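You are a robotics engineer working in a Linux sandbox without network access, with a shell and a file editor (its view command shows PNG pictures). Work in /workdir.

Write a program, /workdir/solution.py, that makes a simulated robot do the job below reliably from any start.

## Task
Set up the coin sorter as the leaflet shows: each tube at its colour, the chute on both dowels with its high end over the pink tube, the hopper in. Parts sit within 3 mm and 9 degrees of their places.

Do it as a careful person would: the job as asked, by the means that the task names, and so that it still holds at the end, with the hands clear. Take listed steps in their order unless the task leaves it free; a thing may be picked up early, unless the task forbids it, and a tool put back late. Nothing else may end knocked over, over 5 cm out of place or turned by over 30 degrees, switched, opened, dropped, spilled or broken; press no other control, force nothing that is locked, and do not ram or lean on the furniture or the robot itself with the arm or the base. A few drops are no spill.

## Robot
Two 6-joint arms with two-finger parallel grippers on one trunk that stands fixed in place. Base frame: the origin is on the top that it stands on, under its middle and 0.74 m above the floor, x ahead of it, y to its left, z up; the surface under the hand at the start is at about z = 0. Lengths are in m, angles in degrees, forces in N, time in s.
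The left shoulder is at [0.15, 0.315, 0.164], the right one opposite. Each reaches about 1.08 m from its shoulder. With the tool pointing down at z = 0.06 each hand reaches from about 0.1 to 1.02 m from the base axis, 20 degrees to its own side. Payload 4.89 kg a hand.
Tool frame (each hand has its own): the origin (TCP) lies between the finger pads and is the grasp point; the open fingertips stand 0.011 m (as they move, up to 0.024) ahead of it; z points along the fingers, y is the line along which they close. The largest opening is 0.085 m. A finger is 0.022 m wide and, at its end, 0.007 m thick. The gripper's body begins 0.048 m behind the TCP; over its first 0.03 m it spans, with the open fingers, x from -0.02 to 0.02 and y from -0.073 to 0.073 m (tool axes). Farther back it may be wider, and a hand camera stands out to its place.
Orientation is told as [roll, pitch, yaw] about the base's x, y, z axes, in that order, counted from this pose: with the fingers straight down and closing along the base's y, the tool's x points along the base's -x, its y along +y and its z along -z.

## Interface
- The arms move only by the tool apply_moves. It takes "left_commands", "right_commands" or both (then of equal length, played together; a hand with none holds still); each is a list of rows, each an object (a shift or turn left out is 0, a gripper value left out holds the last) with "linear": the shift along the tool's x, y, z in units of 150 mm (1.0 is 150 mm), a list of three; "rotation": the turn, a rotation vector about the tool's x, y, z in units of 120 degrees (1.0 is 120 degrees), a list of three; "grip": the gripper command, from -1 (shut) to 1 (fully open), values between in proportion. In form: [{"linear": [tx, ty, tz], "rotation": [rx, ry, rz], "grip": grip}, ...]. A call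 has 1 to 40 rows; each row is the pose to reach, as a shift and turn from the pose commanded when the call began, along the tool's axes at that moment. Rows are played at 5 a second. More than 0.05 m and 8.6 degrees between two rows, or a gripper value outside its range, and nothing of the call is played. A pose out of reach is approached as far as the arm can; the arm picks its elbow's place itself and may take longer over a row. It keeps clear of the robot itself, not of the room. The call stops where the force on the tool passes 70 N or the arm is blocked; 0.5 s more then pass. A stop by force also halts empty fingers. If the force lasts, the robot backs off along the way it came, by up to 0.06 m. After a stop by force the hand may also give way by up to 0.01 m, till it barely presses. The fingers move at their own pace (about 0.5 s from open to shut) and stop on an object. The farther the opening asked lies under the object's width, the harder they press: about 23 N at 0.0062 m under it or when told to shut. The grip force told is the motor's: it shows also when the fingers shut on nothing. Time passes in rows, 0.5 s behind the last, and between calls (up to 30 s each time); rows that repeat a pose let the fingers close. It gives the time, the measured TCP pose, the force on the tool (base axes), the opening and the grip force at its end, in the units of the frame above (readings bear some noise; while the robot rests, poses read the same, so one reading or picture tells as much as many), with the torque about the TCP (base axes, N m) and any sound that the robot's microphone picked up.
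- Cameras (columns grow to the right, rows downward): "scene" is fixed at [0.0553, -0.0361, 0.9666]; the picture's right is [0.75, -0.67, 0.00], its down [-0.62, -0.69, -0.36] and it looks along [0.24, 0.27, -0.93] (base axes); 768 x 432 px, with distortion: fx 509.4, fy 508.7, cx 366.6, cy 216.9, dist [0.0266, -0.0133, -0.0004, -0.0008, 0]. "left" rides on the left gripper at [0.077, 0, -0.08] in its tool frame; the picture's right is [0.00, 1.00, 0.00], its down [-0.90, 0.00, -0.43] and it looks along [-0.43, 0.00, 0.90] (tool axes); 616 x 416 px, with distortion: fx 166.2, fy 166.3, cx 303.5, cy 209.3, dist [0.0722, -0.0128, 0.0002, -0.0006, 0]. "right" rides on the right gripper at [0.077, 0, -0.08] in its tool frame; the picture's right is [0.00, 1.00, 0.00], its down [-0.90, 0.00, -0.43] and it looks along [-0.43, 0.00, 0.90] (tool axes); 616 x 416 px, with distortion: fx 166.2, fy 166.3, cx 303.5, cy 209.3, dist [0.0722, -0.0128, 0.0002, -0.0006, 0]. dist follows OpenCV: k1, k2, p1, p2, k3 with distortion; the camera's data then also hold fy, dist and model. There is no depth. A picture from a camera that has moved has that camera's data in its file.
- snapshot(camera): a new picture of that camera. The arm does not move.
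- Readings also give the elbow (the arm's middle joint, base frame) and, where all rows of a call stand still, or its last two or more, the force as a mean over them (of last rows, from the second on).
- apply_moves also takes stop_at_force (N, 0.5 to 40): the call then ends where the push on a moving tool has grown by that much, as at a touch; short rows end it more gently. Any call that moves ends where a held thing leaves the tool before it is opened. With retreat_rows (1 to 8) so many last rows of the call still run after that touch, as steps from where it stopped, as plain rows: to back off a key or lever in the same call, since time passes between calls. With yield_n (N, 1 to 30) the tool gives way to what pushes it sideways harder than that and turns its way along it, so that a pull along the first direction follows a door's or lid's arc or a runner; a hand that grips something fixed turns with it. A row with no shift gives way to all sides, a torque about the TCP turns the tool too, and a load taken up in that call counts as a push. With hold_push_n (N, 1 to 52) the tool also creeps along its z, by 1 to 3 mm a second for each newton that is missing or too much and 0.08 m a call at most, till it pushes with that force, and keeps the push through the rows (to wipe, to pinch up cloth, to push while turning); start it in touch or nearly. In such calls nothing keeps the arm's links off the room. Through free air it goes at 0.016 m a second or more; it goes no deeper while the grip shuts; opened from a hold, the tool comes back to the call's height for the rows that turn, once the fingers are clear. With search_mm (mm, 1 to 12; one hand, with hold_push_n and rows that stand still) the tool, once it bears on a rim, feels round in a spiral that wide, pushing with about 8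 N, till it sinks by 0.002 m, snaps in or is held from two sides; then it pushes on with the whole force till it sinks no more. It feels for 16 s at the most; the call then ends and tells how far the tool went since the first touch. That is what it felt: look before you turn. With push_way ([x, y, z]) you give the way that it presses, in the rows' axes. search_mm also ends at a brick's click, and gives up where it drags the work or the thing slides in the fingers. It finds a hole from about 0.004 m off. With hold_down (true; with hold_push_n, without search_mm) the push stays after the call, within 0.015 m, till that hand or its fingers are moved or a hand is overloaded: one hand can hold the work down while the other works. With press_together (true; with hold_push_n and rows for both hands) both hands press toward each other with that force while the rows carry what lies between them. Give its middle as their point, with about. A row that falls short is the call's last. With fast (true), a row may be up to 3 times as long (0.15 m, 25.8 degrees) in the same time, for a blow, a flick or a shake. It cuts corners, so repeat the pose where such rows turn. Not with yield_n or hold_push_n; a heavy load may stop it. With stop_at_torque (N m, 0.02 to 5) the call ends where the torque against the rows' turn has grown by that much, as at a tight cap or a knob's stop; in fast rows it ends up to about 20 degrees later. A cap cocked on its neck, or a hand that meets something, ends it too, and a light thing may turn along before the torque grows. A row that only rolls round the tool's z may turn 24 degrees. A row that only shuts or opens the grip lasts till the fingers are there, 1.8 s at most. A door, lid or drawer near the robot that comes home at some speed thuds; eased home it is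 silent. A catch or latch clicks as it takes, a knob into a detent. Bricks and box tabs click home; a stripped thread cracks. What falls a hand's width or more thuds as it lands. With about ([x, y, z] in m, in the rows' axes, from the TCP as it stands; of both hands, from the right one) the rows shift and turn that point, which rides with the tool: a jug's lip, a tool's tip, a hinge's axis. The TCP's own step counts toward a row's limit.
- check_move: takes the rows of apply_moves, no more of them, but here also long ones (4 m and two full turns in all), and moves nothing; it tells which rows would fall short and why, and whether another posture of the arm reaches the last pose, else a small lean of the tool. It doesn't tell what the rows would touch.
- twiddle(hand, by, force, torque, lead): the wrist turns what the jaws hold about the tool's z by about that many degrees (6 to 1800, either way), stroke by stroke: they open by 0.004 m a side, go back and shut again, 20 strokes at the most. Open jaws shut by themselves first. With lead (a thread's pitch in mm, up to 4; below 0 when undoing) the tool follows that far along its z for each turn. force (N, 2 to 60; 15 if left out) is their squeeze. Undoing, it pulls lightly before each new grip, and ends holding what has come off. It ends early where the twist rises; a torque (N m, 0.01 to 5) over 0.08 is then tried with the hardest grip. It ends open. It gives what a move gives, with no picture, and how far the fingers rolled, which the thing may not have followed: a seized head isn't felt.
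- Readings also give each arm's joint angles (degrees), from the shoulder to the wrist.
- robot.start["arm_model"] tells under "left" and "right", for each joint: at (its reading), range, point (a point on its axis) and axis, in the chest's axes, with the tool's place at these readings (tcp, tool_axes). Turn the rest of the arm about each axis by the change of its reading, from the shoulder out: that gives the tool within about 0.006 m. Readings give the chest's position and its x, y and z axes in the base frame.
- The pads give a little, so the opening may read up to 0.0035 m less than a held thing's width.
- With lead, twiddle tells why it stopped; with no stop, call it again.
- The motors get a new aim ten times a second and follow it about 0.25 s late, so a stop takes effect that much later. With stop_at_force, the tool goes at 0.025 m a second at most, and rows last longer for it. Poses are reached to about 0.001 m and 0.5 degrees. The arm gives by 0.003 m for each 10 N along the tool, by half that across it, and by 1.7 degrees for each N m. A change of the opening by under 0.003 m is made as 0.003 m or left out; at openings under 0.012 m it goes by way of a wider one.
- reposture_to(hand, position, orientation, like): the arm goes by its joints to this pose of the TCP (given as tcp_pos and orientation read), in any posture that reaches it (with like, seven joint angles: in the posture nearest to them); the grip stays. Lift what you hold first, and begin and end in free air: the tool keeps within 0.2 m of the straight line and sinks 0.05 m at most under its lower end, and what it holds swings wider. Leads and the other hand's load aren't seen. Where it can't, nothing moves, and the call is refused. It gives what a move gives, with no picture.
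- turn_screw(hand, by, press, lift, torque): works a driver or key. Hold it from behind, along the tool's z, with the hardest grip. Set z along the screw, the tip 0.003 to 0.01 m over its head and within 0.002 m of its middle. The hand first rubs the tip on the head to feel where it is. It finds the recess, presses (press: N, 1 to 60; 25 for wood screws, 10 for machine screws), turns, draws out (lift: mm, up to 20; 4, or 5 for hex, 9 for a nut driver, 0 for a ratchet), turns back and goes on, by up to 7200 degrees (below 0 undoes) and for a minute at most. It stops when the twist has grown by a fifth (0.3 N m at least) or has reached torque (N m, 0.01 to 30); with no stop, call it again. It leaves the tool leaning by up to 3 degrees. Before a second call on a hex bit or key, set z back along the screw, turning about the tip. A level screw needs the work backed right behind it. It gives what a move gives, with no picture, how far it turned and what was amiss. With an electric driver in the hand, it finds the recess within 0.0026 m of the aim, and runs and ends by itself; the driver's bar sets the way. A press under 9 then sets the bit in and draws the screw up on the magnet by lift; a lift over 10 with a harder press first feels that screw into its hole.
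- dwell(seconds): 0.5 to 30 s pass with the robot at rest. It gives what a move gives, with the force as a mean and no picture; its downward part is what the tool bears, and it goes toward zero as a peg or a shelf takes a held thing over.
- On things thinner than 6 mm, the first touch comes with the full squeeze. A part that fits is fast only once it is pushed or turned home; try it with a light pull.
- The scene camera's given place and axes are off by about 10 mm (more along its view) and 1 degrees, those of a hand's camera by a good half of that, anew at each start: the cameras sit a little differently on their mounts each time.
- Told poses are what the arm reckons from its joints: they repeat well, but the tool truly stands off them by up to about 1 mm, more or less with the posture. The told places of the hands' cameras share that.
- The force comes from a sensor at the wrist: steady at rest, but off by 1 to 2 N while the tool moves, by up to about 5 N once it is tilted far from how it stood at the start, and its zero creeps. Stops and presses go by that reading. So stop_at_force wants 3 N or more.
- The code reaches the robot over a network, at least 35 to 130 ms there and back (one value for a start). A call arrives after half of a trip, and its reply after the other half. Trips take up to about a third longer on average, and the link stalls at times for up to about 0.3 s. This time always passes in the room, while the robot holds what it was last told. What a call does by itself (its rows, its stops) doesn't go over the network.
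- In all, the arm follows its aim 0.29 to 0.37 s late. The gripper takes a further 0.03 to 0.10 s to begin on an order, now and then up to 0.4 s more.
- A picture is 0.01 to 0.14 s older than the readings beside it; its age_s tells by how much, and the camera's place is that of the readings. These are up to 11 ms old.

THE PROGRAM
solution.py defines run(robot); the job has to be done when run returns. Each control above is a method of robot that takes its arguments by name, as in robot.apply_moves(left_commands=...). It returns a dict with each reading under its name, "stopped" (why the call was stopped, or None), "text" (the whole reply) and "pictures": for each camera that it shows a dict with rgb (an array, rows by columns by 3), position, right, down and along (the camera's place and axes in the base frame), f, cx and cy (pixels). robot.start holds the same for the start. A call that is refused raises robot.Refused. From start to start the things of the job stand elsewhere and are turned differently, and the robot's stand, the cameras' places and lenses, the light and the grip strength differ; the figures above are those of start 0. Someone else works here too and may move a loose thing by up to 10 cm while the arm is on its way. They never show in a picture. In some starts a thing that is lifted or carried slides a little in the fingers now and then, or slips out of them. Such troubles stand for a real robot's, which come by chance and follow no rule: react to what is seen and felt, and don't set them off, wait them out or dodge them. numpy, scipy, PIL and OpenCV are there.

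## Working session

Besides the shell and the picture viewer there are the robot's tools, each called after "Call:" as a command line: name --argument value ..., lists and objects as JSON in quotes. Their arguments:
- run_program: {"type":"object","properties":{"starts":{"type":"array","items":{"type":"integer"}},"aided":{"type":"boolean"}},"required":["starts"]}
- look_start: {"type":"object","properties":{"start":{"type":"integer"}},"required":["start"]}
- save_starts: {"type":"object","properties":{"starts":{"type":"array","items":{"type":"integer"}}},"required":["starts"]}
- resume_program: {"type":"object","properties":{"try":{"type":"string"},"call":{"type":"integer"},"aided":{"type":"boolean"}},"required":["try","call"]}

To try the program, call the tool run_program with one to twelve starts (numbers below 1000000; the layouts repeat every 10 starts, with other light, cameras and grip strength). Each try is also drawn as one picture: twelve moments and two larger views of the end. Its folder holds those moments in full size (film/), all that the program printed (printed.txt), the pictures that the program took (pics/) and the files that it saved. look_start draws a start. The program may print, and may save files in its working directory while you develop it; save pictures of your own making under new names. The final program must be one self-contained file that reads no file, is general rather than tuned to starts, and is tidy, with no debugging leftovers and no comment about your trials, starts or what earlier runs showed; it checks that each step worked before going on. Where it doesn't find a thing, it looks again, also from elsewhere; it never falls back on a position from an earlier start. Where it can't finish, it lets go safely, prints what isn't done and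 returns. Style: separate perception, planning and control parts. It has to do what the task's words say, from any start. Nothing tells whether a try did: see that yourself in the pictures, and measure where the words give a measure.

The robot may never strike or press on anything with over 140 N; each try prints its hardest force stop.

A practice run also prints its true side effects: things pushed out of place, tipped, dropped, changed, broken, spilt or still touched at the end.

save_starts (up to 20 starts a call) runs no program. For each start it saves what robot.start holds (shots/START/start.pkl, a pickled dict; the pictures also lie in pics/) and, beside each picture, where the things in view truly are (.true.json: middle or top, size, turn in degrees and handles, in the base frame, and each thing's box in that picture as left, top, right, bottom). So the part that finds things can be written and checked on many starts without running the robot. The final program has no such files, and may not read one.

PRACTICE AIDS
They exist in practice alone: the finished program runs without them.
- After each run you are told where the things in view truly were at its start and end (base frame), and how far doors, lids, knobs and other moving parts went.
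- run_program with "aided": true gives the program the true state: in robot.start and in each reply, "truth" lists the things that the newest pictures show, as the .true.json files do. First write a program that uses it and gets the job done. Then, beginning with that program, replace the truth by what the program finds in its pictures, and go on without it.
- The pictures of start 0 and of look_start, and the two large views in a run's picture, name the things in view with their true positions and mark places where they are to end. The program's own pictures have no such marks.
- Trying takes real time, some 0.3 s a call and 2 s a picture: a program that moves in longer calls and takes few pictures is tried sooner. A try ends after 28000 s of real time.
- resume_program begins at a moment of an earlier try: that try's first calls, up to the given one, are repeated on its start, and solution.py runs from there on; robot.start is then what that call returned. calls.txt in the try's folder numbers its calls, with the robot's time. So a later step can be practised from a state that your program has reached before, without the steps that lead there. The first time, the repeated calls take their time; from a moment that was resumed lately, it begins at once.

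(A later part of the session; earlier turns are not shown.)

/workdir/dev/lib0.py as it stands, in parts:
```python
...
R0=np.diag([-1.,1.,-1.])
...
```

Call:
run_program --starts '[0]' --aided true

```text
start 0: the program ran to its end; ended at 101 s after 94 calls; force stops 0; side effects: none; picture: runs/005_start0/film.png
truly, at the start (base frame, m): sorter base middle [0.382, 0.192, 0.051], turned -104.0 degrees; pink coin tube middle [0.245, 0.122, 0.035], turned 95.0 degrees; yellow coin tube middle [0.165, 0.107, 0.03], turned -1.0 degrees; green coin tube middle [0.079, 0.132, 0.03], turned 46.0 degrees; blue coin tube middle [0.147, 0.179, 0.03], turned 100.0 degrees; purple coin tube middle [0.241, 0.176, 0.035], turned 95.0 degrees; coin chute middle [0.292, 0.414, 0.046], turned 176.0 degrees; bottle-top hopper middle [0.266, -0.107, 0.028], turned 90.0 degrees; coin sorter leaflet middle [0.588, 0.13, 0.133], turned -94.0 degrees; pink plug middle [0.352, -0.152, 0.006], turned -90.0 degrees; tube holder middle [0.245, 0.122, 0.007], turned -85.0 degrees; pink plug middle [0.352, -0.248, 0.006], turned -90.0 degrees; pink lead middle [0.249, -0.2, 0.003]; yellow plug middle [0.352, -0.292, 0.006], turned -90.0 degrees
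truly, at the end (base frame, m): sorter base middle [0.382, 0.192, 0.051], turned -104.0 degrees; pink coin tube middle [0.245, 0.122, 0.035], turned 95.0 degrees; yellow coin tube middle [0.165, 0.107, 0.03], turned -1.0 degrees; green coin tube middle [0.079, 0.132, 0.03], turned 46.0 degrees; blue coin tube middle [0.147, 0.179, 0.03], turned 100.0 degrees; purple coin tube middle [0.241, 0.176, 0.035], turned 95.0 degrees; coin chute middle [0.292, 0.414, 0.046], turned 176.0 degrees; bottle-top hopper middle [0.266, -0.107, 0.028], turned 90.0 degrees; pink lead middle [0.249, -0.2, 0.003]; pink plug middle [0.352, -0.152, 0.006], turned -90.0 degrees; pink plug middle [0.352, -0.248, 0.006], turned -90.0 degrees; yellow plug middle [0.352, -0.292, 0.006], turned -90.0 degrees; tube holder middle [0.245, 0.122, 0.007], turned -85.0 degrees; coin sorter leaflet middle [0.588, 0.13, 0.133], turned -94.0 degrees
8 [67.5, 56.0, 0.0, 36.9, 92.7, 90.2, -108.5] [-0.3, -0.7, -0.3] 0.0851
go right [0.33 0.33 0.14] [0, 0, 130] -> [0.3301, 0.3297, 0.1396] [0.0, 0.1, 129.9] None [] t 74.4 0.76 [60.5, 45.3, 0.0, 56.6, 101.9, 90.0, -69.4] [-0.8, 0.7, -0.3] 0.0851
go right [0.25 0.15 0.2 ] [0, 0, 40] -> [0.2506, 0.15, 0.2001] [0.2, -0.3, 39.8] None [] t 77.6 1.23 [58.6, 15.7, 0.0, 93.9, 109.9, 89.9, 18.8] [0.8, 0.8, -0.8] 0.0851
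go right [0.165 0.107 0.11 ] [0, 0, 0] -> [0.1643, 0.1059, 0.1107] [0.0, 0.0, 0.2] None [] t 79.3 0.69 [64.3, 13.4, 0.0, 111.7, 125.0, 90.0, 64.1] [0.1, 0.0, 0.0] 0.0851
go right [0.147 0.179 0.11 ] [0, 0, 0] -> [0.1473, 0.1798, 0.1091] [-0.4, 0.0, -0.2] None [] t 80.5 0.47 [69.0, 22.0, 0.0, 99.7, 121.4, 90.1, 69.2] [-0.2, -0.5, -0.6] 0.0851
go right [0.147 0.179 0.11 ] [0, 0, 90] -> [0.1469, 0.179, 0.1097] [0.2, 0.0, 90.3] None [] t 83.6 1.2 [68.9, 21.8, 0.0, 100.1, 121.7, 89.8, -21.4] [-0.2, 0.0, -0.5] 0.0851
go right [0.12  0.132 0.1  ] [0, 0, 90] -> [0.1202, 0.1312, 0.1003] [0.2, 0.0, 90.2] None [] t 84.8 0.47 [69.7, 16.4, 0.0, 109.4, 125.8, 89.8, -20.5] [-0.3, 0.6, 0.2] 0.0851
go right [0.079 0.132 0.1  ] [0, 0, 140] -> [0.0787, 0.1323, 0.0997] [-0.2, 0.4, 139.7] None [] t 87.0 0.82 [74.2, 16.3, 0.0, 109.7, 126.0, 90.5, -65.5] [-0.2, -0.1, 0.4] 0.0851
go right [0.24 0.15 0.1 ] [0, 0, 60] -> [0.24, 0.1498, 0.0999] [0.5, 0.1, 60.1] None [] t 89.7 1.09 [59.3, 21.5, 0.0, 102.1, 123.6, 89.5, -0.8] [-1.2, 0.2, -0.3] 0.0851
go right [0.24 0.15 0.1 ] [0, 0, 0] -> [0.2401, 0.1503, 0.1001] [0.1, -0.3, -0.1] None [] t 92.1 0.9 [59.6, 21.6, 0.0, 102.2, 124.0, 90.2, 59.7] [-0.1, -0.4, 0.1] 0.0851
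go right [0.2  0.   0.08] [0, 0, 0] -> [0.2001, 0.0002, 0.0797] [0.2, -0.1, 0.0] None [] t 93.9 0.68 [54.0, 4.5, 0.0, 128.2, 133.0, 90.0, 54.0] [-0.2, 0.3, -0.5] 0.0851
go right [ 0.22  -0.107  0.08 ] [0, 0, 0] -> [0.2194, -0.1068, 0.0802] [-0.1, 0.2, 0.0] None [] t 95.2 0.54 [40.6, -9.1, 0.0, 140.8, 131.6, 89.9, 40.5] [-0.1, 0.3, -0.3] 0.0851
go right [ 0.266 -0.107  0.08 ] [0, 0, 0] -> [0.2666, -0.1076, 0.0803] [-0.3, 0.2, 0.0] None [] t 96.4 0.46 [35.6, -5.1, 0.0, 137.6, 132.1, 90.1, 35.6] [-0.7, 0.3, -0.1] 0.0851
go right [ 0.32  -0.107  0.08 ] [0, 0, 0] -> [0.32, -0.1067, 0.0805] [0.1, 0.0, 0.0] None [] t 97.6 0.47 [31.1, -0.4, 0.0, 133.3, 133.0, 89.9, 31.1] [-0.8, -0.2, -0.2] 0.0851
go right [ 0.266 -0.107  0.08 ] [0, 0, 80] -> [0.2663, -0.107, 0.0801] [-0.3, -0.3, 80.1] None [] t 100.5 1.13 [35.7, -5.4, 0.0, 138.1, 133.2, 90.0, -44.4] [0.2, -0.6, -0.8] 0.0851
```

View /workdir/dev/a.png

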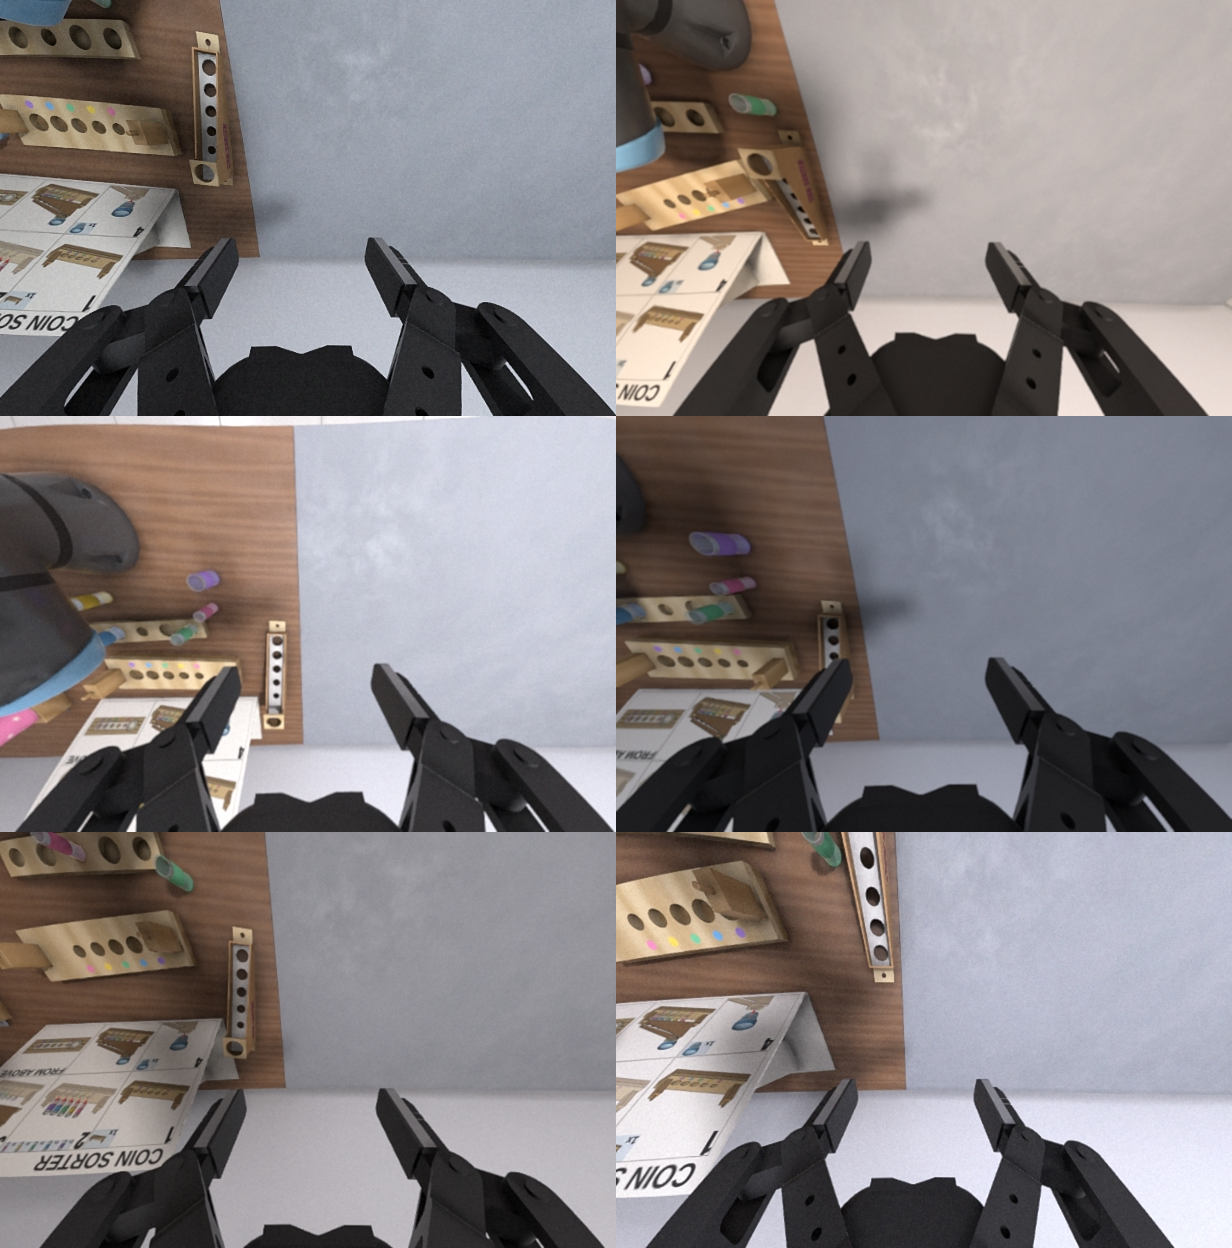

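```bash
cd /workdir; head -26 runs/005_start0/printed.txt | cut -c1-900; sed -n 36,48p runs/005_start0/printed.txt | cut -c1-150
```

```text
go right [0.33 0.   0.35] [0, 0, 0] -> [0.3295, -0.0003, 0.3496] [0.0, -0.2, 0.1] None [] t 1.5 0.67 [41.7, -1.6, 0.0, 91.2, 89.7, 90.1, 41.6] [0.4, -0.3, -0.3] 0.0851
still [0.33, -0.0001, 0.3496] [0.0, 0.0, 0.1]
still [0.33, -0.0001, 0.3496] [0.0, 0.0, 0.1]
still [0.33, -0.0001, 0.3496] [0.0, 0.0, 0.1]
dwell [0.33, -0.0001, 0.3496] [0.0, 0.0, 0.1]
small [0.33, -0.0001, 0.3496] [0.0, 0.0, 0.1]
small [0.33, -0.0001, 0.3496] [0.0, 0.0, 0.1]
small [0.329, -0.0003, 0.3506] [0.0, 0.0, 0.1]
small [0.3291, -0.0003, 0.3505] [0.0, 0.0, 0.1]
big [0.329, 0.0451, 0.35] [-0.2, 0.0, 0.1]
dwell [0.3291, 0.0449, 0.35] [0.0, 0.0, 0.1]
big [0.3289, -0.0005, 0.3502] [0.2, 0.0, 0.2]
dwell [0.3288, -0.0004, 0.35] [0.0, 0.0, 0.1]
big [0.3285, 0.0448, 0.3503] [-0.2, 0.0, 0.1]
dwell [0.3285, 0.0445, 0.3504] [0.0, 0.0, 0.1]
big [0.3292, -0.0004, 0.3502] [0.1, 0.0, 0.2]
dwell [0.3291, -0.0002, 0.35] [0.0, 0.0, 0.1]
{'stopped': None, 'text': "left hand would fall short: row 1 (row 1: the arm would meet the robot's body; short by 0.092 m and 0.0 degrees; no clear posture reaches the last pose from here; it does with the tool turned by [0.0, 30.0, 0.0] degrees about the base axes)", 'left hand would fall short': "row 1 (row 1: the arm would meet the robot's body; short by 0.092 m and 0.0 degrees; no clear posture reaches the last pose from here; it does with the tool turned by [0.0, 30.0, 0.0] degrees about the base axes)", 'truth': [{'name': 'sorter base', 'centre': [0.382, 0.192, 0.051], 'size': [0.29, 0.09, 0.102], 'yaw': -104.0, 'tilt': 0, 'foot_top_z': [0.0, 0.102]}, {'name': 'pink coin tube', 'centre': [0.245, 0.122, 0.035], 'size': [0.021, 0.021, 0.06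], 'yaw': 95.0, 'tilt': 0, 'foot_top_z': [0.005, 0.065]}, {'name': 'yellow coin tube', 'centre': [0.165, 0.107, 0.03], 'size': [0.023, 0.023, 0.06
{'stopped': None, 'text': 'every row is in reach', 'every row is in reach': '', 'truth': [{'name': 'sorter base', 'centre': [0.382, 0.192, 0.051], 'size': [0.29, 0.09, 0.102], 'yaw': -104.0, 'tilt': 0, 'foot_top_z': [0.0, 0.102]}, {'name': 'pink coin tube', 'centre': [0.245, 0.122, 0.035], 'size': [0.021, 0.021, 0.06], 'yaw': 95.0, 'tilt': 0, 'foot_top_z': [0.005, 0.065]}, {'name': 'yellow coin tube', 'centre': [0.165, 0.107, 0.03], 'size': [0.023, 0.023, 0.06], 'yaw': -1.0, 'tilt': 0, 'foot_top_z': [0.0, 0.06]}, {'name': 'green coin tube', 'centre': [0.079, 0.132, 0.03], 'size': [0.025, 0.025, 0.06], 'yaw': 46.0, 'tilt': 0, 'foot_top_z': [0.0, 0.06]}, {'name': 'blue coin tube', 'centre': [0.147, 0.179, 0.03], 'size': [0.028, 0.028, 0.06], 'yaw': 100.0, 'tilt': 0, 'foot_top_z': [0.0, 0.06]}, {'name': 'purple coin tube', 'centre': [0.241, 0.176, 0.035], 'size': [0.03, 0.03, 0.06], 'yaw': 
go left [0.3  0.75 0.4 ] [0, 0, 40] -> [0.2994, 0.7501, 0.4] [0.0, -0.1, 40.1] None [] t 19.4 0.85 [-73.2, -13.8, 0.0, 94.3, 80.5, 90.0, -33.1] [-0.1, -0.6, -0.4] 0.0851
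go left [0.   0.8  0.45] [0, 0, 100] -> [0.0013, 0.801, 0.4498] [0.2, -0.1, 99.9] None [] t 22.6 1.21 [-119.0, -15.4, 0.0, 87.9, 72.7, 90.2, -19.1] [0.0, 0.1, -0.4] 0.0851
go left [-0.28  0.65  0.45] [0, 0, 160] -> [-0.2801, 0.6496, 0.4504] [0.1, 0.1, 160.1] None [] t 24.9 1.19 [-165.0, -11.8, 0.0, 85.2, 73.2, 90.1, -4.9] [-0.3, -0.3, -0.1] 0.0851
{'stopped': None, 'text': 'right hand would fall short: row 11, 12, 13 (row 11: the arm would meet the other arm; short by 0.018 m and 3.0 degrees; no clear posture reaches the last pose from here)', 'right hand would fall short': 'row 11, 12, 13 (row 11: the arm would meet the other arm; short by 0.018 m and 3.0 degrees; no clear posture reaches the last pose from here)', 'truth': [{'name': 'sorter base', 'centre': [0.382, 0.192, 0.051], 'size': [0.29, 0.09, 0.102], 'yaw': -104.0, 'tilt': 0, 'foot_top_z': [0.0, 0.102]}, {'name': 'pink coin tube', 'centre': [0.245, 0.122, 0.035], 'size': [0.021, 0.021, 0.06], 'yaw': 95.0, 'tilt': 0, 'foot_top_z': [0.005, 0.065]}, {'name': 'yellow coin tube', 'centre': [0.165, 0.107, 0.03], 'size': [0.023, 0.023, 0.06], 'yaw': -1.0, 'tilt': 0, 'foot_top_z': [0.0, 0.06]}, {'name': 'green coin tube', 'centre': [0.079, 0.132, 0.03], 'size': [0.025, 0.025, 0.
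{'stopped': None, 'text': "right hand would fall short: row 12 (row 12: the arm would meet the robot's body; short by 0.041 m and 7.0 degrees; no clear posture reaches the last pose from here)", 'right hand would fall short': "row 12 (row 12: the arm would meet the robot's body; short by 0.041 m and 7.0 degrees; no clear posture reaches the last pose from here)", 'truth': [{'name': 'sorter base', 'centre': [0.382, 0.192, 0.051], 'size': [0.29, 0.09, 0.102], 'yaw': -104.0, 'tilt': 0, 'foot_top_z': [0.0, 0.102]}, {'name': 'pink coin tube', 'centre': [0.245, 0.122, 0.035], 'size': [0.021, 0.021, 0.06], 'yaw': 95.0, 'tilt': 0, 'foot_top_z': [0.005, 0.065]}, {'name': 'yellow coin tube', 'centre': [0.165, 0.107, 0.03], 'size': [0.023, 0.023, 0.06], 'yaw': -1.0, 'tilt': 0, 'foot_top_z': [0.0, 0.06]}, {'name': 'green coin tube', 'centre': [0.079, 0.132, 0.03], 'size': [0.025, 0.025, 0.06], 'yaw'
go right [0.38 0.19 0.2 ] [0, 0, 0] -> [0.3795, 0.1897, 0.1998] [-0.2, 0.1, 0.1] None [] t 27.0 0.76 [51.1, 27.6, 0.0, 77.0, 104.3, 90.1, 51.0] [-0.6, 0.1, -0.1] 0.0851
go right [0.38 0.19 0.14] [0, 0, -14] -> [0.3803, 0.1901, 0.14] [0.2, -0.2, -14.2] None [] t 28.2 0.47 [51.1, 30.1, 0.0, 82.5, 112.8, 90.1, 65.3] [0.3, 0.3, 0.5] 0.0851
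go right [0.38 0.2  0.14] [0, 0, -70] -> [0.3798, 0.2009, 0.1393] [-0.1, 0.0, -69.7] None [] t 50.5 1.37 [51.7, 31.4, 0.0, 80.3, 111.7, 90.0, 121.3] [
go right [0.36 0.1  0.14] [0, 0, -90] -> [0.3599, 0.0998, 0.1403] [0.1, 0.6, -90.0] None [] t 51.9 0.59 [47.0, 18.8, 0.0, 99.3, 118.6, 89.7, 137.0] [-
go right [0.33 0.2  0.2 ] [0, 0, 0] -> [0.3304, 0.2007, 0.1993] [-0.3, -0.1, -0.1] None [] t 55.0 1.2 [55.1, 26.1, 0.0, 79.3, 105.2, 90.3, 55.2] [-0.5
go right [0.29 0.3  0.13] [0, 0, 86] -> [0.29, 0.2996, 0.1294] [0.2, 0.4, 86.3] None [] t 58.0 1.41 [62.1, 39.7, 0.0, 67.9, 107.2, 90.0, -24.2] [-0.2,
go right [0.29 0.38 0.13] [0, 0, 86] -> [0.2896, 0.3798, 0.1306] [-0.2, 0.0, 85.7] None [] t 59.1 0.54 [64.8, 51.6, 0.0, 46.5, 98.2, 90.2, -20.9] [-0.
go right [0.29 0.44 0.13] [0, -20, 86] -> [0.2905, 0.4404, 0.1306] [0.3, -20.2, 86.0] None [] t 60.5 0.54 [64.2, 50.2, 0.0, 56.1, 125.1, 82.4, -20.5] 
go right [0.38 0.38 0.14] [0, -20, 86] -> [0.3792, 0.3795, 0.1396] [-0.1, -20.1, 86.1] None [] t 61.9 0.57 [56.5, 45.6, 0.0, 62.9, 126.2, 80.3, -28.1]
go right [0.33 0.41 0.14] [0, 0, -4] -> [0.3298, 0.4104, 0.1402] [-0.2, 0.0, -4.3] None [] t 65.0 1.23 [63.2, 61.0, 0.0, 27.3, 88.1, 90.1, 67.5] [0.4,
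go right [0.33 0.38 0.15] [0, 0, 86] -> [0.3316, 0.3801, 0.1498] [0.1, 0.0, 86.3] None [] t 68.2 1.24 [62.1, 53.8, 0.0, 39.7, 93.4, 89.9, -24.2] [0.0,
go right [0.33 0.41 0.14] [0, 0, 176] -> [0.3293, 0.4101, 0.1402] [-0.4, 0.0, 176.0] None [] t 71.3 1.47 [63.1, 60.2, 0.0, 28.9, 89.5, 89.8, -112.9] [
go right [0.26 0.41 0.14] [0, 0, 176] -> [0.2598, 0.4098, 0.1402] [0.2, 0.1, 176.0] None [] t 72.5 0.48 [67.5, 56.0, 0.0, 36.9, 92.7, 90.2, -108.5] [-
go right [0.33 0.33 0.14] [0, 0, 130] -> [0.3301, 0.3297, 0.1396] [0.0, 0.1, 129.9] None [] t 74.4 0.76 [60.5, 45.3, 0.0, 56.6, 101.9, 90.0, -69.4] [-
go right [0.25 0.15 0.2 ] [0, 0, 40] -> [0.2506, 0.15, 0.2001] [0.2, -0.3, 39.8] None [] t 77.6 1.23 [58.6, 15.7, 0.0, 93.9, 109.9, 89.9, 18.8] [0.8, 
```

```bash
cd /workdir; sed -n 14,24p runs/005_start0/calls.txt; mkdir -p src; cat > dev/cam0.py <<'E'
import numpy as np, cv2, pickle
from scipy.spatial.transform import Rotation as Rot
class V:
    def __init__(s,p):
        s.rgb=p['rgb']; s.R0=np.column_stack([p['right'],p['down'],p['along']]); u,_,vt=np.linalg.svd(s.R0); s.R0=u@vt
        s.C0=np.array(p['position']); s.p=p; s.img=cv2.GaussianBlur(s.rgb.astype(np.float32),(0,0),0.6)
    def pose(s,c): return s.R0@Rot.from_rotvec(c[3:6]).as_matrix(), s.C0+s.R0@c[:3]
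    def proj(s,P,c=np.zeros(6)):
        R,C=s.pose(c); Q=(P-C)@R; z=np.maximum(Q[...,2],1e-3); x=Q[...,0]/z; y=Q[...,1]/z
        k1,k2,p1,p2,k3=s.p['dist']; r2=np.minimum(x*x+y*y,5); d=1+k1*r2+k2*r2*r2
        f=1+(c[6] if len(c)>6 else 0); ox,oy=(c[7],c[8]) if len(c)>7 else (0,0)
        return np.stack([f*s.p['f']*(x*d+2*p1*x*y+p2*(r2+2*x*x))+s.p['cx']+ox*100, f*s.p['fy']*(y*d+p1*(r2+2*y*y)+2*p2*x*y)+s.p['cy']+oy*100],-1)
def load(f):
    return {t:V(list(r['pictures'].values())[0]) for t,r in pickle.load(open(f,'rb'))}
def pose2(x,y,yaw,z=0): return Rot.from_euler('z',yaw).as_matrix(), np.array([x,y,z])
def rect(v,R,t,z,xr,yr,res,c=np.zeros(6)):
    X,Y=np.meshgrid(np.arange(*xr,res),np.arange(*yr,res)[::-1]); P=np.stack([X,Y,0*X+z],-1)@R.T+t
    uv=v.proj(P,c).astype(np.float32); return cv2.remap(v.rgb,uv[...,0],uv[...,1],cv2.INTER_CUBIC)
E
cat > dev/m1.py <<'E'
from cam0 import *
vs=load('../runs/005_start0/log.pkl')
R,t=pose2(0.382,0.192,np.radians(-104))
ims=[rect(vs[k],R,t,0.024,(-0.16,0.16),(-0.06,0.06),0.0005) for k in ['base1','base2','base5','base6','base9','base11']]
cv2.imwrite('a.png',np.vstack([np.hstack(ims[i:i+2]) for i in range(0,6,2)])[...,::-1])
E
cd dev; python3 m1.py
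```

```text
14 14.2 s apply_moves
15 15.2 s dwell
16 16.2 s apply_moves
17 17.2 s dwell
18 17.3 s check_move
19 17.3 s check_move
20 19.4 s apply_moves
21 22.6 s apply_moves
22 24.9 s apply_moves
23 25.0 s snapshot
24 25.0 s check_move
```

View /workdir/dev/a.png

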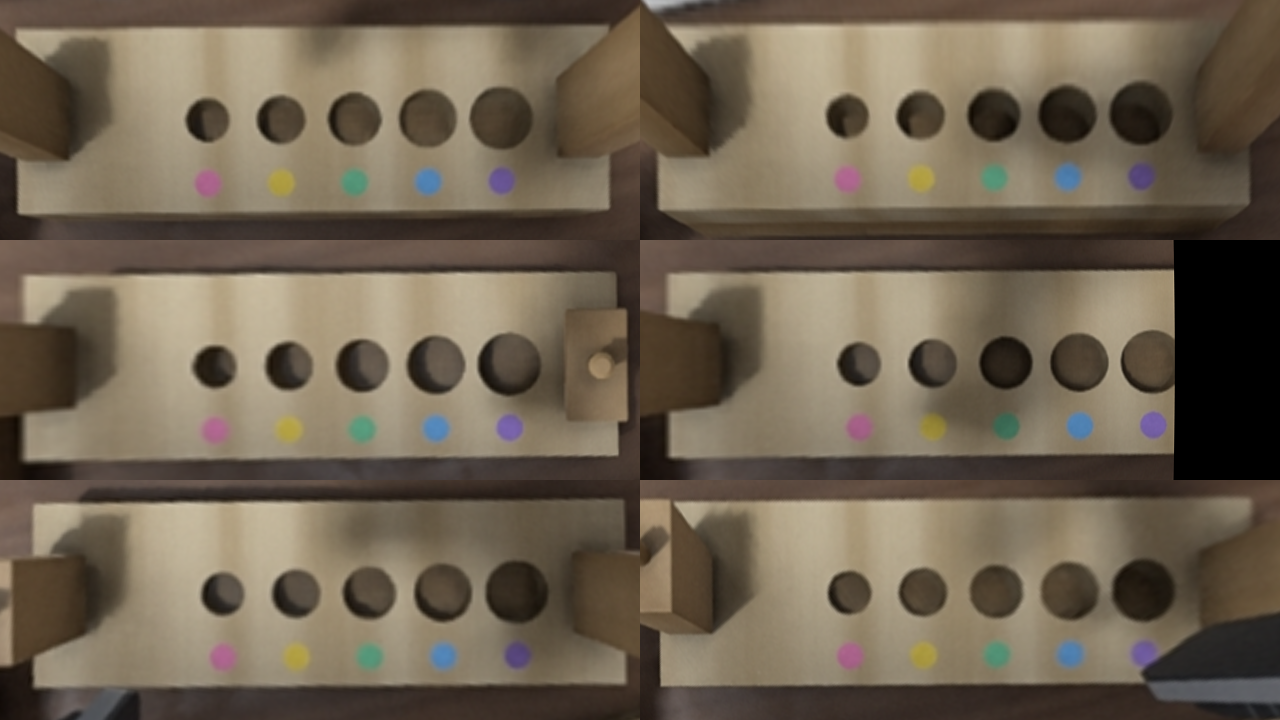

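```bash
cd /workdir/dev; cat > fit0.py <<'E'
from cam0 import *
from scipy.optimize import least_squares
def circle(c,r,n=24):
    a=np.arange(n)*2*np.pi/n; P=np.array(c)+r*np.stack([np.cos(a),np.sin(a),0*a],1); return P,np.stack([-np.sin(a),np.cos(a),0*a],1)
def line(a,b,n=10):
    a=np.array(a,float);b=np.array(b,float); s=(np.arange(n)+0.7)/(n+0.4); return a+s[:,None]*(b-a),np.tile((b-a)/np.linalg.norm(b-a),(n,1))
def search(v,uv,nrm,rng,thr=4):
    s=np.arange(-rng-1,rng+1.01,0.25); t=np.stack([-nrm[:,1],nrm[:,0]],1)
    pr=0
    for k in(-1,0,1):
        q=(uv[:,None]+s[None,:,None]*nrm[:,None]+k*t[:,None]).astype(np.float32)
        pr=pr+cv2.remap(v.img,q[...,0],q[...,1],cv2.INTER_CUBIC)/3
    g=np.linalg.norm(pr[:,4:]-pr[:,:-4],axis=2); s=s[2:-2]
    pk=np.zeros_like(g); pk[:,1:-1]=np.where((g[:,1:-1]>=g[:,2:])&(g[:,1:-1]>g[:,:-2]),g[:,1:-1],0)
    i=np.clip(np.argmax(pk*np.exp(-0.5*(s/rng)**2),1),1,len(s)-2); r=np.arange(len(i))
    a,b,c=g[r,i-1],g[r,i],g[r,i+1]; d=0.5*(a-c)/np.minimum(a-2*b+c,-1e-6)
    return s[i]+0.25*np.clip(d,-1,1),(pk[r,i]>thr)
def boxhit(C,P,lo,hi):
    d=P-C; d=np.where(abs(d)<1e-9,1e-9,d); a=(np.array(lo)-C)/d; b=(np.array(hi)-C)/d
    t0=np.minimum(a,b).max(1); t1=np.maximum(a,b).min(1); L=np.linalg.norm(d,axis=1)
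    return (t1-t0)*L>0.0015
def gripmask(v):
    m=np.zeros((416,616),np.uint8)
    cv2.fillPoly(m,[np.array([[0,370],[130,290],[200,260],[230,230],[255,230],[255,330],[365,330],[365,230],[395,230],[430,260],[490,290],[616,370],[616,416],[0,416]])],1); return m
def fit(vs,model,par,free,ranges=(6,4,3,2,1.5,1.5),verbose=True,draw=None,prior={}):
    par=dict(par)
    def cal(p): return np.array([p['c%d'%i] for i in range(9)])
    for rng in ranges:
        obs=[]
        for k,v in vs.items():
            Rc,C=v.pose(cal(par)); P,T,vis=model(par,C); uv=v.proj(P,cal(par)); t=v.proj(P+T*1e-4,cal(par))-uv; t/=np.linalg.norm(t,axis=1)[:,None]+1e-12
            n=np.stack([t[:,1],-t[:,0]],1); ok=vis&(uv[:,0]>8)&(uv[:,0]<608)&(uv[:,1]>8)&(uv[:,1]<408)&((P-C)@Rc[:,2]>0.04)
            ui=np.clip(uv,0,[615,415]).astype(int); ok&=gripmask(v)[ui[:,1],ui[:,0]]==0
            d,g=search(v,uv,n,rng); ok&=g; obs.append((k,v,ok,(uv+d[:,None]*n)[ok],n[ok]))
        def res(x):
            p=dict(par); p.update(zip(free,x/1000)); out=[]
            for k,v,ok,q,n in obs:
                P,_,_=model(p,v.pose(cal(p))[1]); out.append(((v.proj(P[ok],cal(p))-q)*n).sum(1))
            return np.concatenate(out)
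        s=least_squares(res,np.array([par[f]*1000 for f in free]),loss='cauchy',f_scale=rng/5,diff_step=None,max_nfev=15); par.update(zip(free,s.x/1000))
        if verbose: print(rng,len(s.fun),np.median(abs(s.fun)).round(3))
    print({f:round(float(par[f])*1000,2) for f in free})
    if draw:
        ims=[]
        for k in draw:
            v=vs[k]; P,T,vis=model(par,v.pose(cal(par))[1]); uv=v.proj(P,cal(par)); Z=3
            im=cv2.resize(v.rgb,None,fx=Z,fy=Z,interpolation=cv2.INTER_CUBIC)
            for u in uv[vis]: cv2.circle(im,tuple(((u+0.5)*Z-0.5).round().astype(int).tolist()),1,(255,0,0),-1)
            ins=uv[vis&(uv[:,0]>0)&(uv[:,0]<616)&(uv[:,1]>0)&(uv[:,1]<416)]
            lo=np.clip(ins.min(0)-10,0,None)*Z; hi=(ins.max(0)+10)*Z; im=im[int(lo[1]):int(hi[1]),int(lo[0]):int(hi[0])]
            if im.shape[0]>im.shape[1]: im=np.rot90(im)
            f=min(700/im.shape[1],360/im.shape[0]); im=cv2.resize(np.ascontiguousarray(im),None,fx=f,fy=f,interpolation=cv2.INTER_AREA if f<1 else cv2.INTER_CUBIC); o=np.zeros((362,702,3),np.uint8); o[:im.shape[0],:im.shape[1]]=im; ims.append(o)
        cv2.imwrite('a.png',np.vstack([np.hstack(ims[i:i+2]) for i in range(0,len(ims),2)])[...,::-1])
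    return par
def sil(c,r,z0,z1,C,n=5,r1=None):
    r1=r if r1 is None else r1
    d=C[:2]-np.array(c[:2]); D=np.linalg.norm(d); a=np.arctan2(d[1],d[0]); k=(r1-r)/(z1-z0); b=np.arccos(np.clip((r+k*(C[2]-z0))/D,-1,1)); E=[]
    for s in(-1,1):
        u=np.array([np.cos(a+s*b),np.sin(a+s*b)]); E.append(line([*(c[:2]+r*u),z0],[*(c[:2]+r1*u),z1],n))
    return E
E
cat > m2.py <<'E'
from fit0 import *
vs={k:v for k,v in load('../runs/005_start0/log.pkl').items() if k.startswith('base')}
def model(p,C):
    R,t=pose2(p['x'],p['y'],p['a']); C=(C-t)@R; E=[]; h=p['h']
    for i in range(5):
        E.append(circle([p['hx%d'%i],0,h],p['r%d'%i])); E.append(circle([p['hx%d'%i],p['dy'],h],p['dr'],12))
    L,W=p['L'],p['W']
    E+=[line([-L,s*W,h],[L,s*W,h],30) for s in(-1,1)]+[line([s*L,-W,h],[s*L,W,h]) for s in(-1,1)]
    px,pl,pw,ph=p['px'],p['pl'],p['pw'],p['ph']
    for s in(-1,1):
        E+=[line([s*px-pl,k*pw,ph],[s*px+pl,k*pw,ph],5) for k in(-1,1)]+[line([s*px+k*pl,-pw,ph],[s*px+k*pl,pw,ph],8) for k in(-1,1)]
        E+=[line([s*px+j*pl,k*pw,h],[s*px+j*pl,k*pw,ph],8) for k in(-1,1) for j in(-1,1)]
        E.append(circle([s*p['dx'],0,p['dh']],p['dR2'],12)); E+=sil(np.array([s*p['dx'],0]),p['dR'],ph+0.001,p['dh']-0.002,C)
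    P=np.vstack([e[0] for e in E]);T=np.vstack([e[1] for e in E]); vis=np.ones(len(P),bool)
    for s in(-1,1):
        d=P-C; Pn=P-d/np.linalg.norm(d,axis=1)[:,None]*0.002
        dd=np.where(abs(Pn-C)<1e-9,1e-9,Pn-C); a=(np.array([s*px-pl,-pw,h])-C)/dd; b=(np.array([s*px+pl,pw,ph])-C)/dd
        t0=np.minimum(a,b).max(1); t1=np.minimum(np.maximum(a,b).min(1),1); vis&=~(t1>t0+0.005)
    return P@R.T+t,T@R.T,vis
par=dict(x=.382,y=.192,a=np.radians(-104),h=.024,dy=-.031,dr=.0065,L=.145,W=.045,px=.128,pl=.011,pw=.02,ph=.084,dx=.128,dh=.102,dR=.004,dR2=.004)
for i in range(5): par['hx%d'%i]=-.052+.036*i; par['r%d'%i]=[.0107,.0117,.0128,.0142,.0153][i]
for i in range(9): par['c%d'%i]=0.
cam=['c%d'%i for i in range(6)]
par=fit(vs,model,par,['x','y','a','h']+cam,(8,6,4))
free=[k for k in par if k not in('c6','c7','c8')]
par=fit(vs,model,par,free,(5,4,3,2,1.5),draw=['base1','base2','base5','base7','base9','base11'])
pickle.dump(par,open('basepar.pkl','wb'))
par=fit(vs,model,par,list(par),(1.5,1.5))
E
time python3 m2.py
```

```text
8 4420 0.412
6 4484 0.271
4 4468 0.251
{'x': 382.88, 'y': 191.53, 'a': -1817.56, 'h': 29.41, 'c0': -2.38, 'c1': 4.1, 'c2': 0.2, 'c3': 5.23, 'c4': -6.85, 'c5': 8.97}
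5 4472 0.133
4 4468 0.133
3 4458 0.133
2 4448 0.129
1.5 4427 0.129
{'x': 382.89, 'y': 191.65, 'a': -1818.45, 'h': 30.42, 'dy': -30.96, 'dr': 6.23, 'L': 145.18, 'W': 45.22, 'px': 130.07, 'pl': 10.81, 'pw': 19.89, 'ph': 83.89, 'dx': 129.76, 'dh': 101.15, 'dR': 3.73, 'dR2': 3.94, 'hx0': -51.76, 'r0': 10.55, 'hx1': -15.75, 'r1': 11.76, 'hx2': 20.18, 'r2': 12.89, 'hx3': 56.16, 'r3': 14.17, 'hx4': 92.13, 'r4': 15.36, 'c0': -2.4, 'c1': 3.41, 'c2': -1.28, 'c3': 0.44, 'c4': -6.77, 'c5': 9.39}
1.5 4428 0.126
1.5 4425 0.126
{'x': 382.88, 'y': 191.62, 'a': -1818.5, 'h': 30.42, 'dy': -30.95, 'dr': 6.22, 'L': 145.11, 'W': 45.2, 'px': 130.07, 'pl': 10.82, 'pw': 19.89, 'ph': 83.92, 'dx': 129.82, 'dh': 101.14, 'dR': 3.74, 'dR2': 3.95, 'hx0': -51.79, 'r0': 10.55, 'hx1': -15.76, 'r1': 11.76, 'hx2': 20.14, 'r2': 12.88, 'hx3': 56.11, 'r3': 14.16, 'hx4': 92.06, 'r4': 15.35, 'c0': -2.58, 'c1': 3.41, 'c2': -1.78, 'c3': 0.42, 'c4': -7.15, 'c5': 9.49, 'c6': 2.93, 'c7': -2.33, 'c8': 0.03}
real	0m18.183s
user	0m22.905s
sys	0m0.230s
```

View /workdir/dev/a.png

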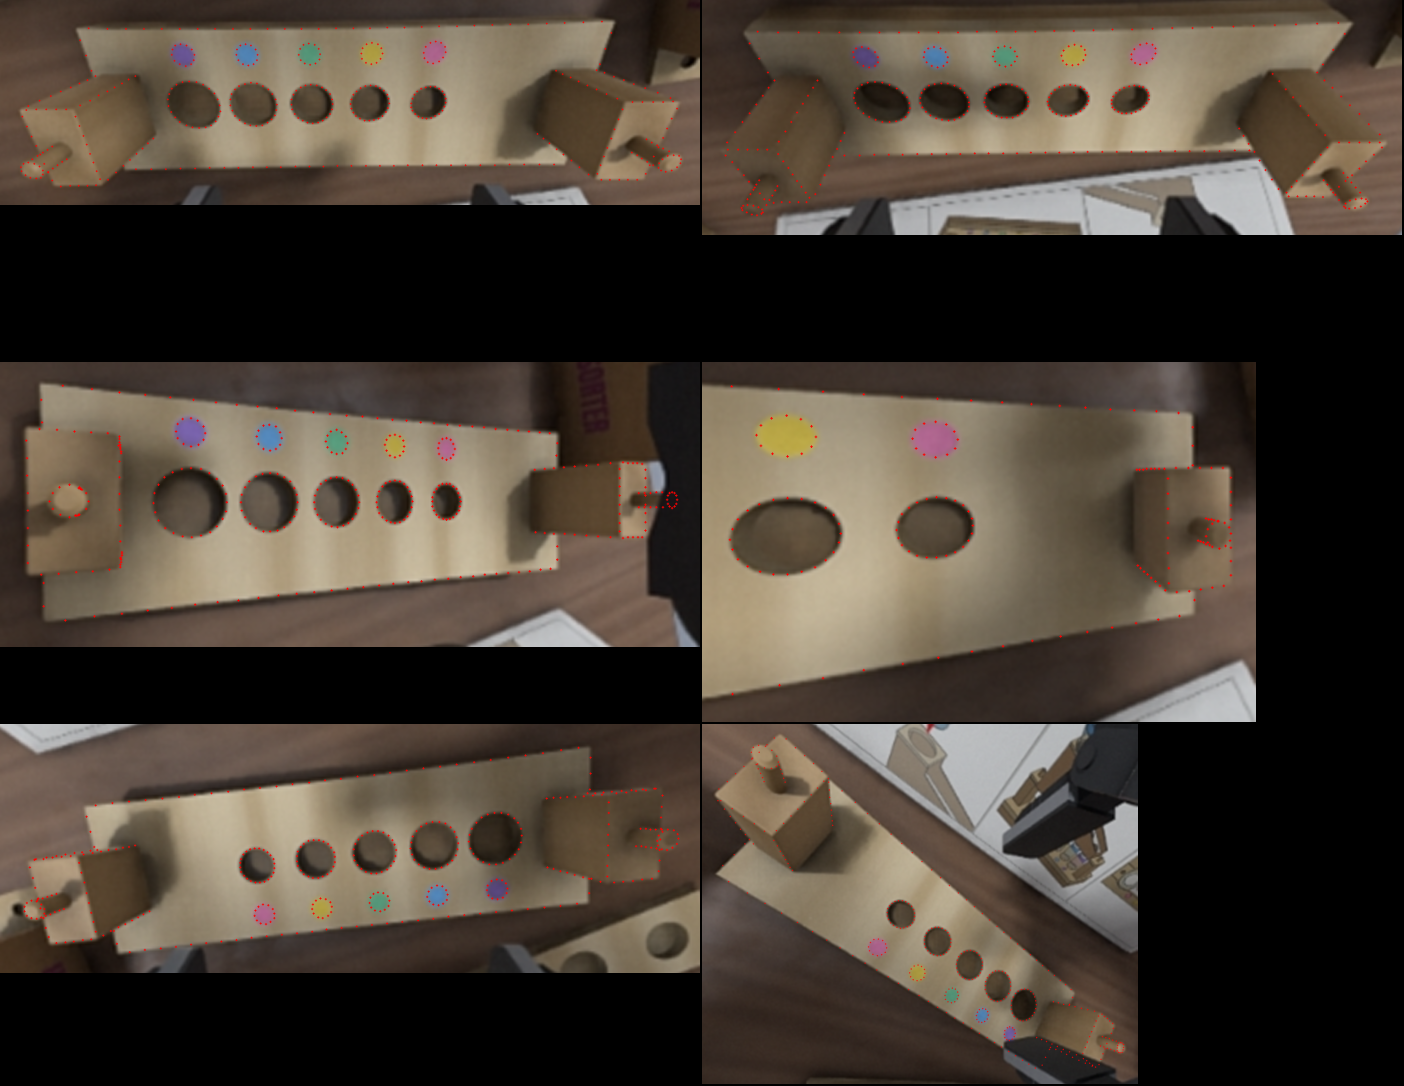

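```bash
cd /workdir/dev; cat > m3.py <<'E'
from fit0 import *
vs=load('../runs/005_start0/log.pkl'); bp=pickle.load(open('basepar.pkl','rb')); c=np.array([bp['c%d'%i] for i in range(6)])
R,t=pose2(0.2925,0.414,np.radians(176))
def grid(im,xr,yr,res):
    im=np.ascontiguousarray(np.clip(im*1.5,0,255).astype(np.uint8))
    for x in np.arange(-.14,.15,.02):
        u=int(round((x-xr[0])/res)); cv2.line(im,(u,0),(u,6),(255,255,0)); cv2.putText(im,'%d'%round(x*1000),(u-10,18),0,0.33,(255,255,0))
    for y in np.arange(-.04,.11,.02):
        u=im.shape[0]-1-int(round((y-yr[0])/res)); cv2.line(im,(0,u),(6,u),(255,255,0)); cv2.putText(im,'%d'%round(y*1000),(8,u+3),0,0.33,(255,255,0))
    return im
xr=(-.165,.165); yr=(-.06,.06)
ims=[grid(rect(vs[k],R,t,z,xr,yr,0.0005,c),xr,yr,.0005) for k,z in [('chute3',.092),('chute4',.004),('chute5',.004),('chute2',.03)]]
Rs=R@np.array([[1,0,0],[0,0,-1],[0,1,0]]); yr=(-.01,.11-1e-6)
ims+=[grid(rect(vs[k],Rs,t,-.02,xr,yr,0.0005,c),xr,yr,.0005) for k in ['chute0','chute7']]
cv2.imwrite('a.png',np.vstack([np.hstack(ims[i:i+2]) for i in range(0,6,2)])[...,::-1])
# tubes: side rectification
ims=[]
for k,(x,y,z) in [('tube7',(.165,.107,0)),('tube3',(.147,.179,0)),('tube0',(.241,.176,.005)),('tube0',(.245,.122,.005)),('tube7',(.266,-.107,0)),('tube8',(.266,-.107,0))]:
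    v=vs[k]; C=v.pose(c)[1]; d=np.array([C[0]-x,C[1]-y,0]); d/=np.linalg.norm(d); Rr=np.column_stack([np.cross([0,0,1],d),[0,0,1],d])
    ims.append(grid(rect(v,Rr,np.array([x,y,z]),0,(-.035,.035),(-.025,.09),.0003,c)/1.3,(-.035,.035),(-.025,.09),.0003))
cv2.imwrite('b.png',np.hstack(ims)[...,::-1])
E
python3 m3.py
```

```text
(no output)
```

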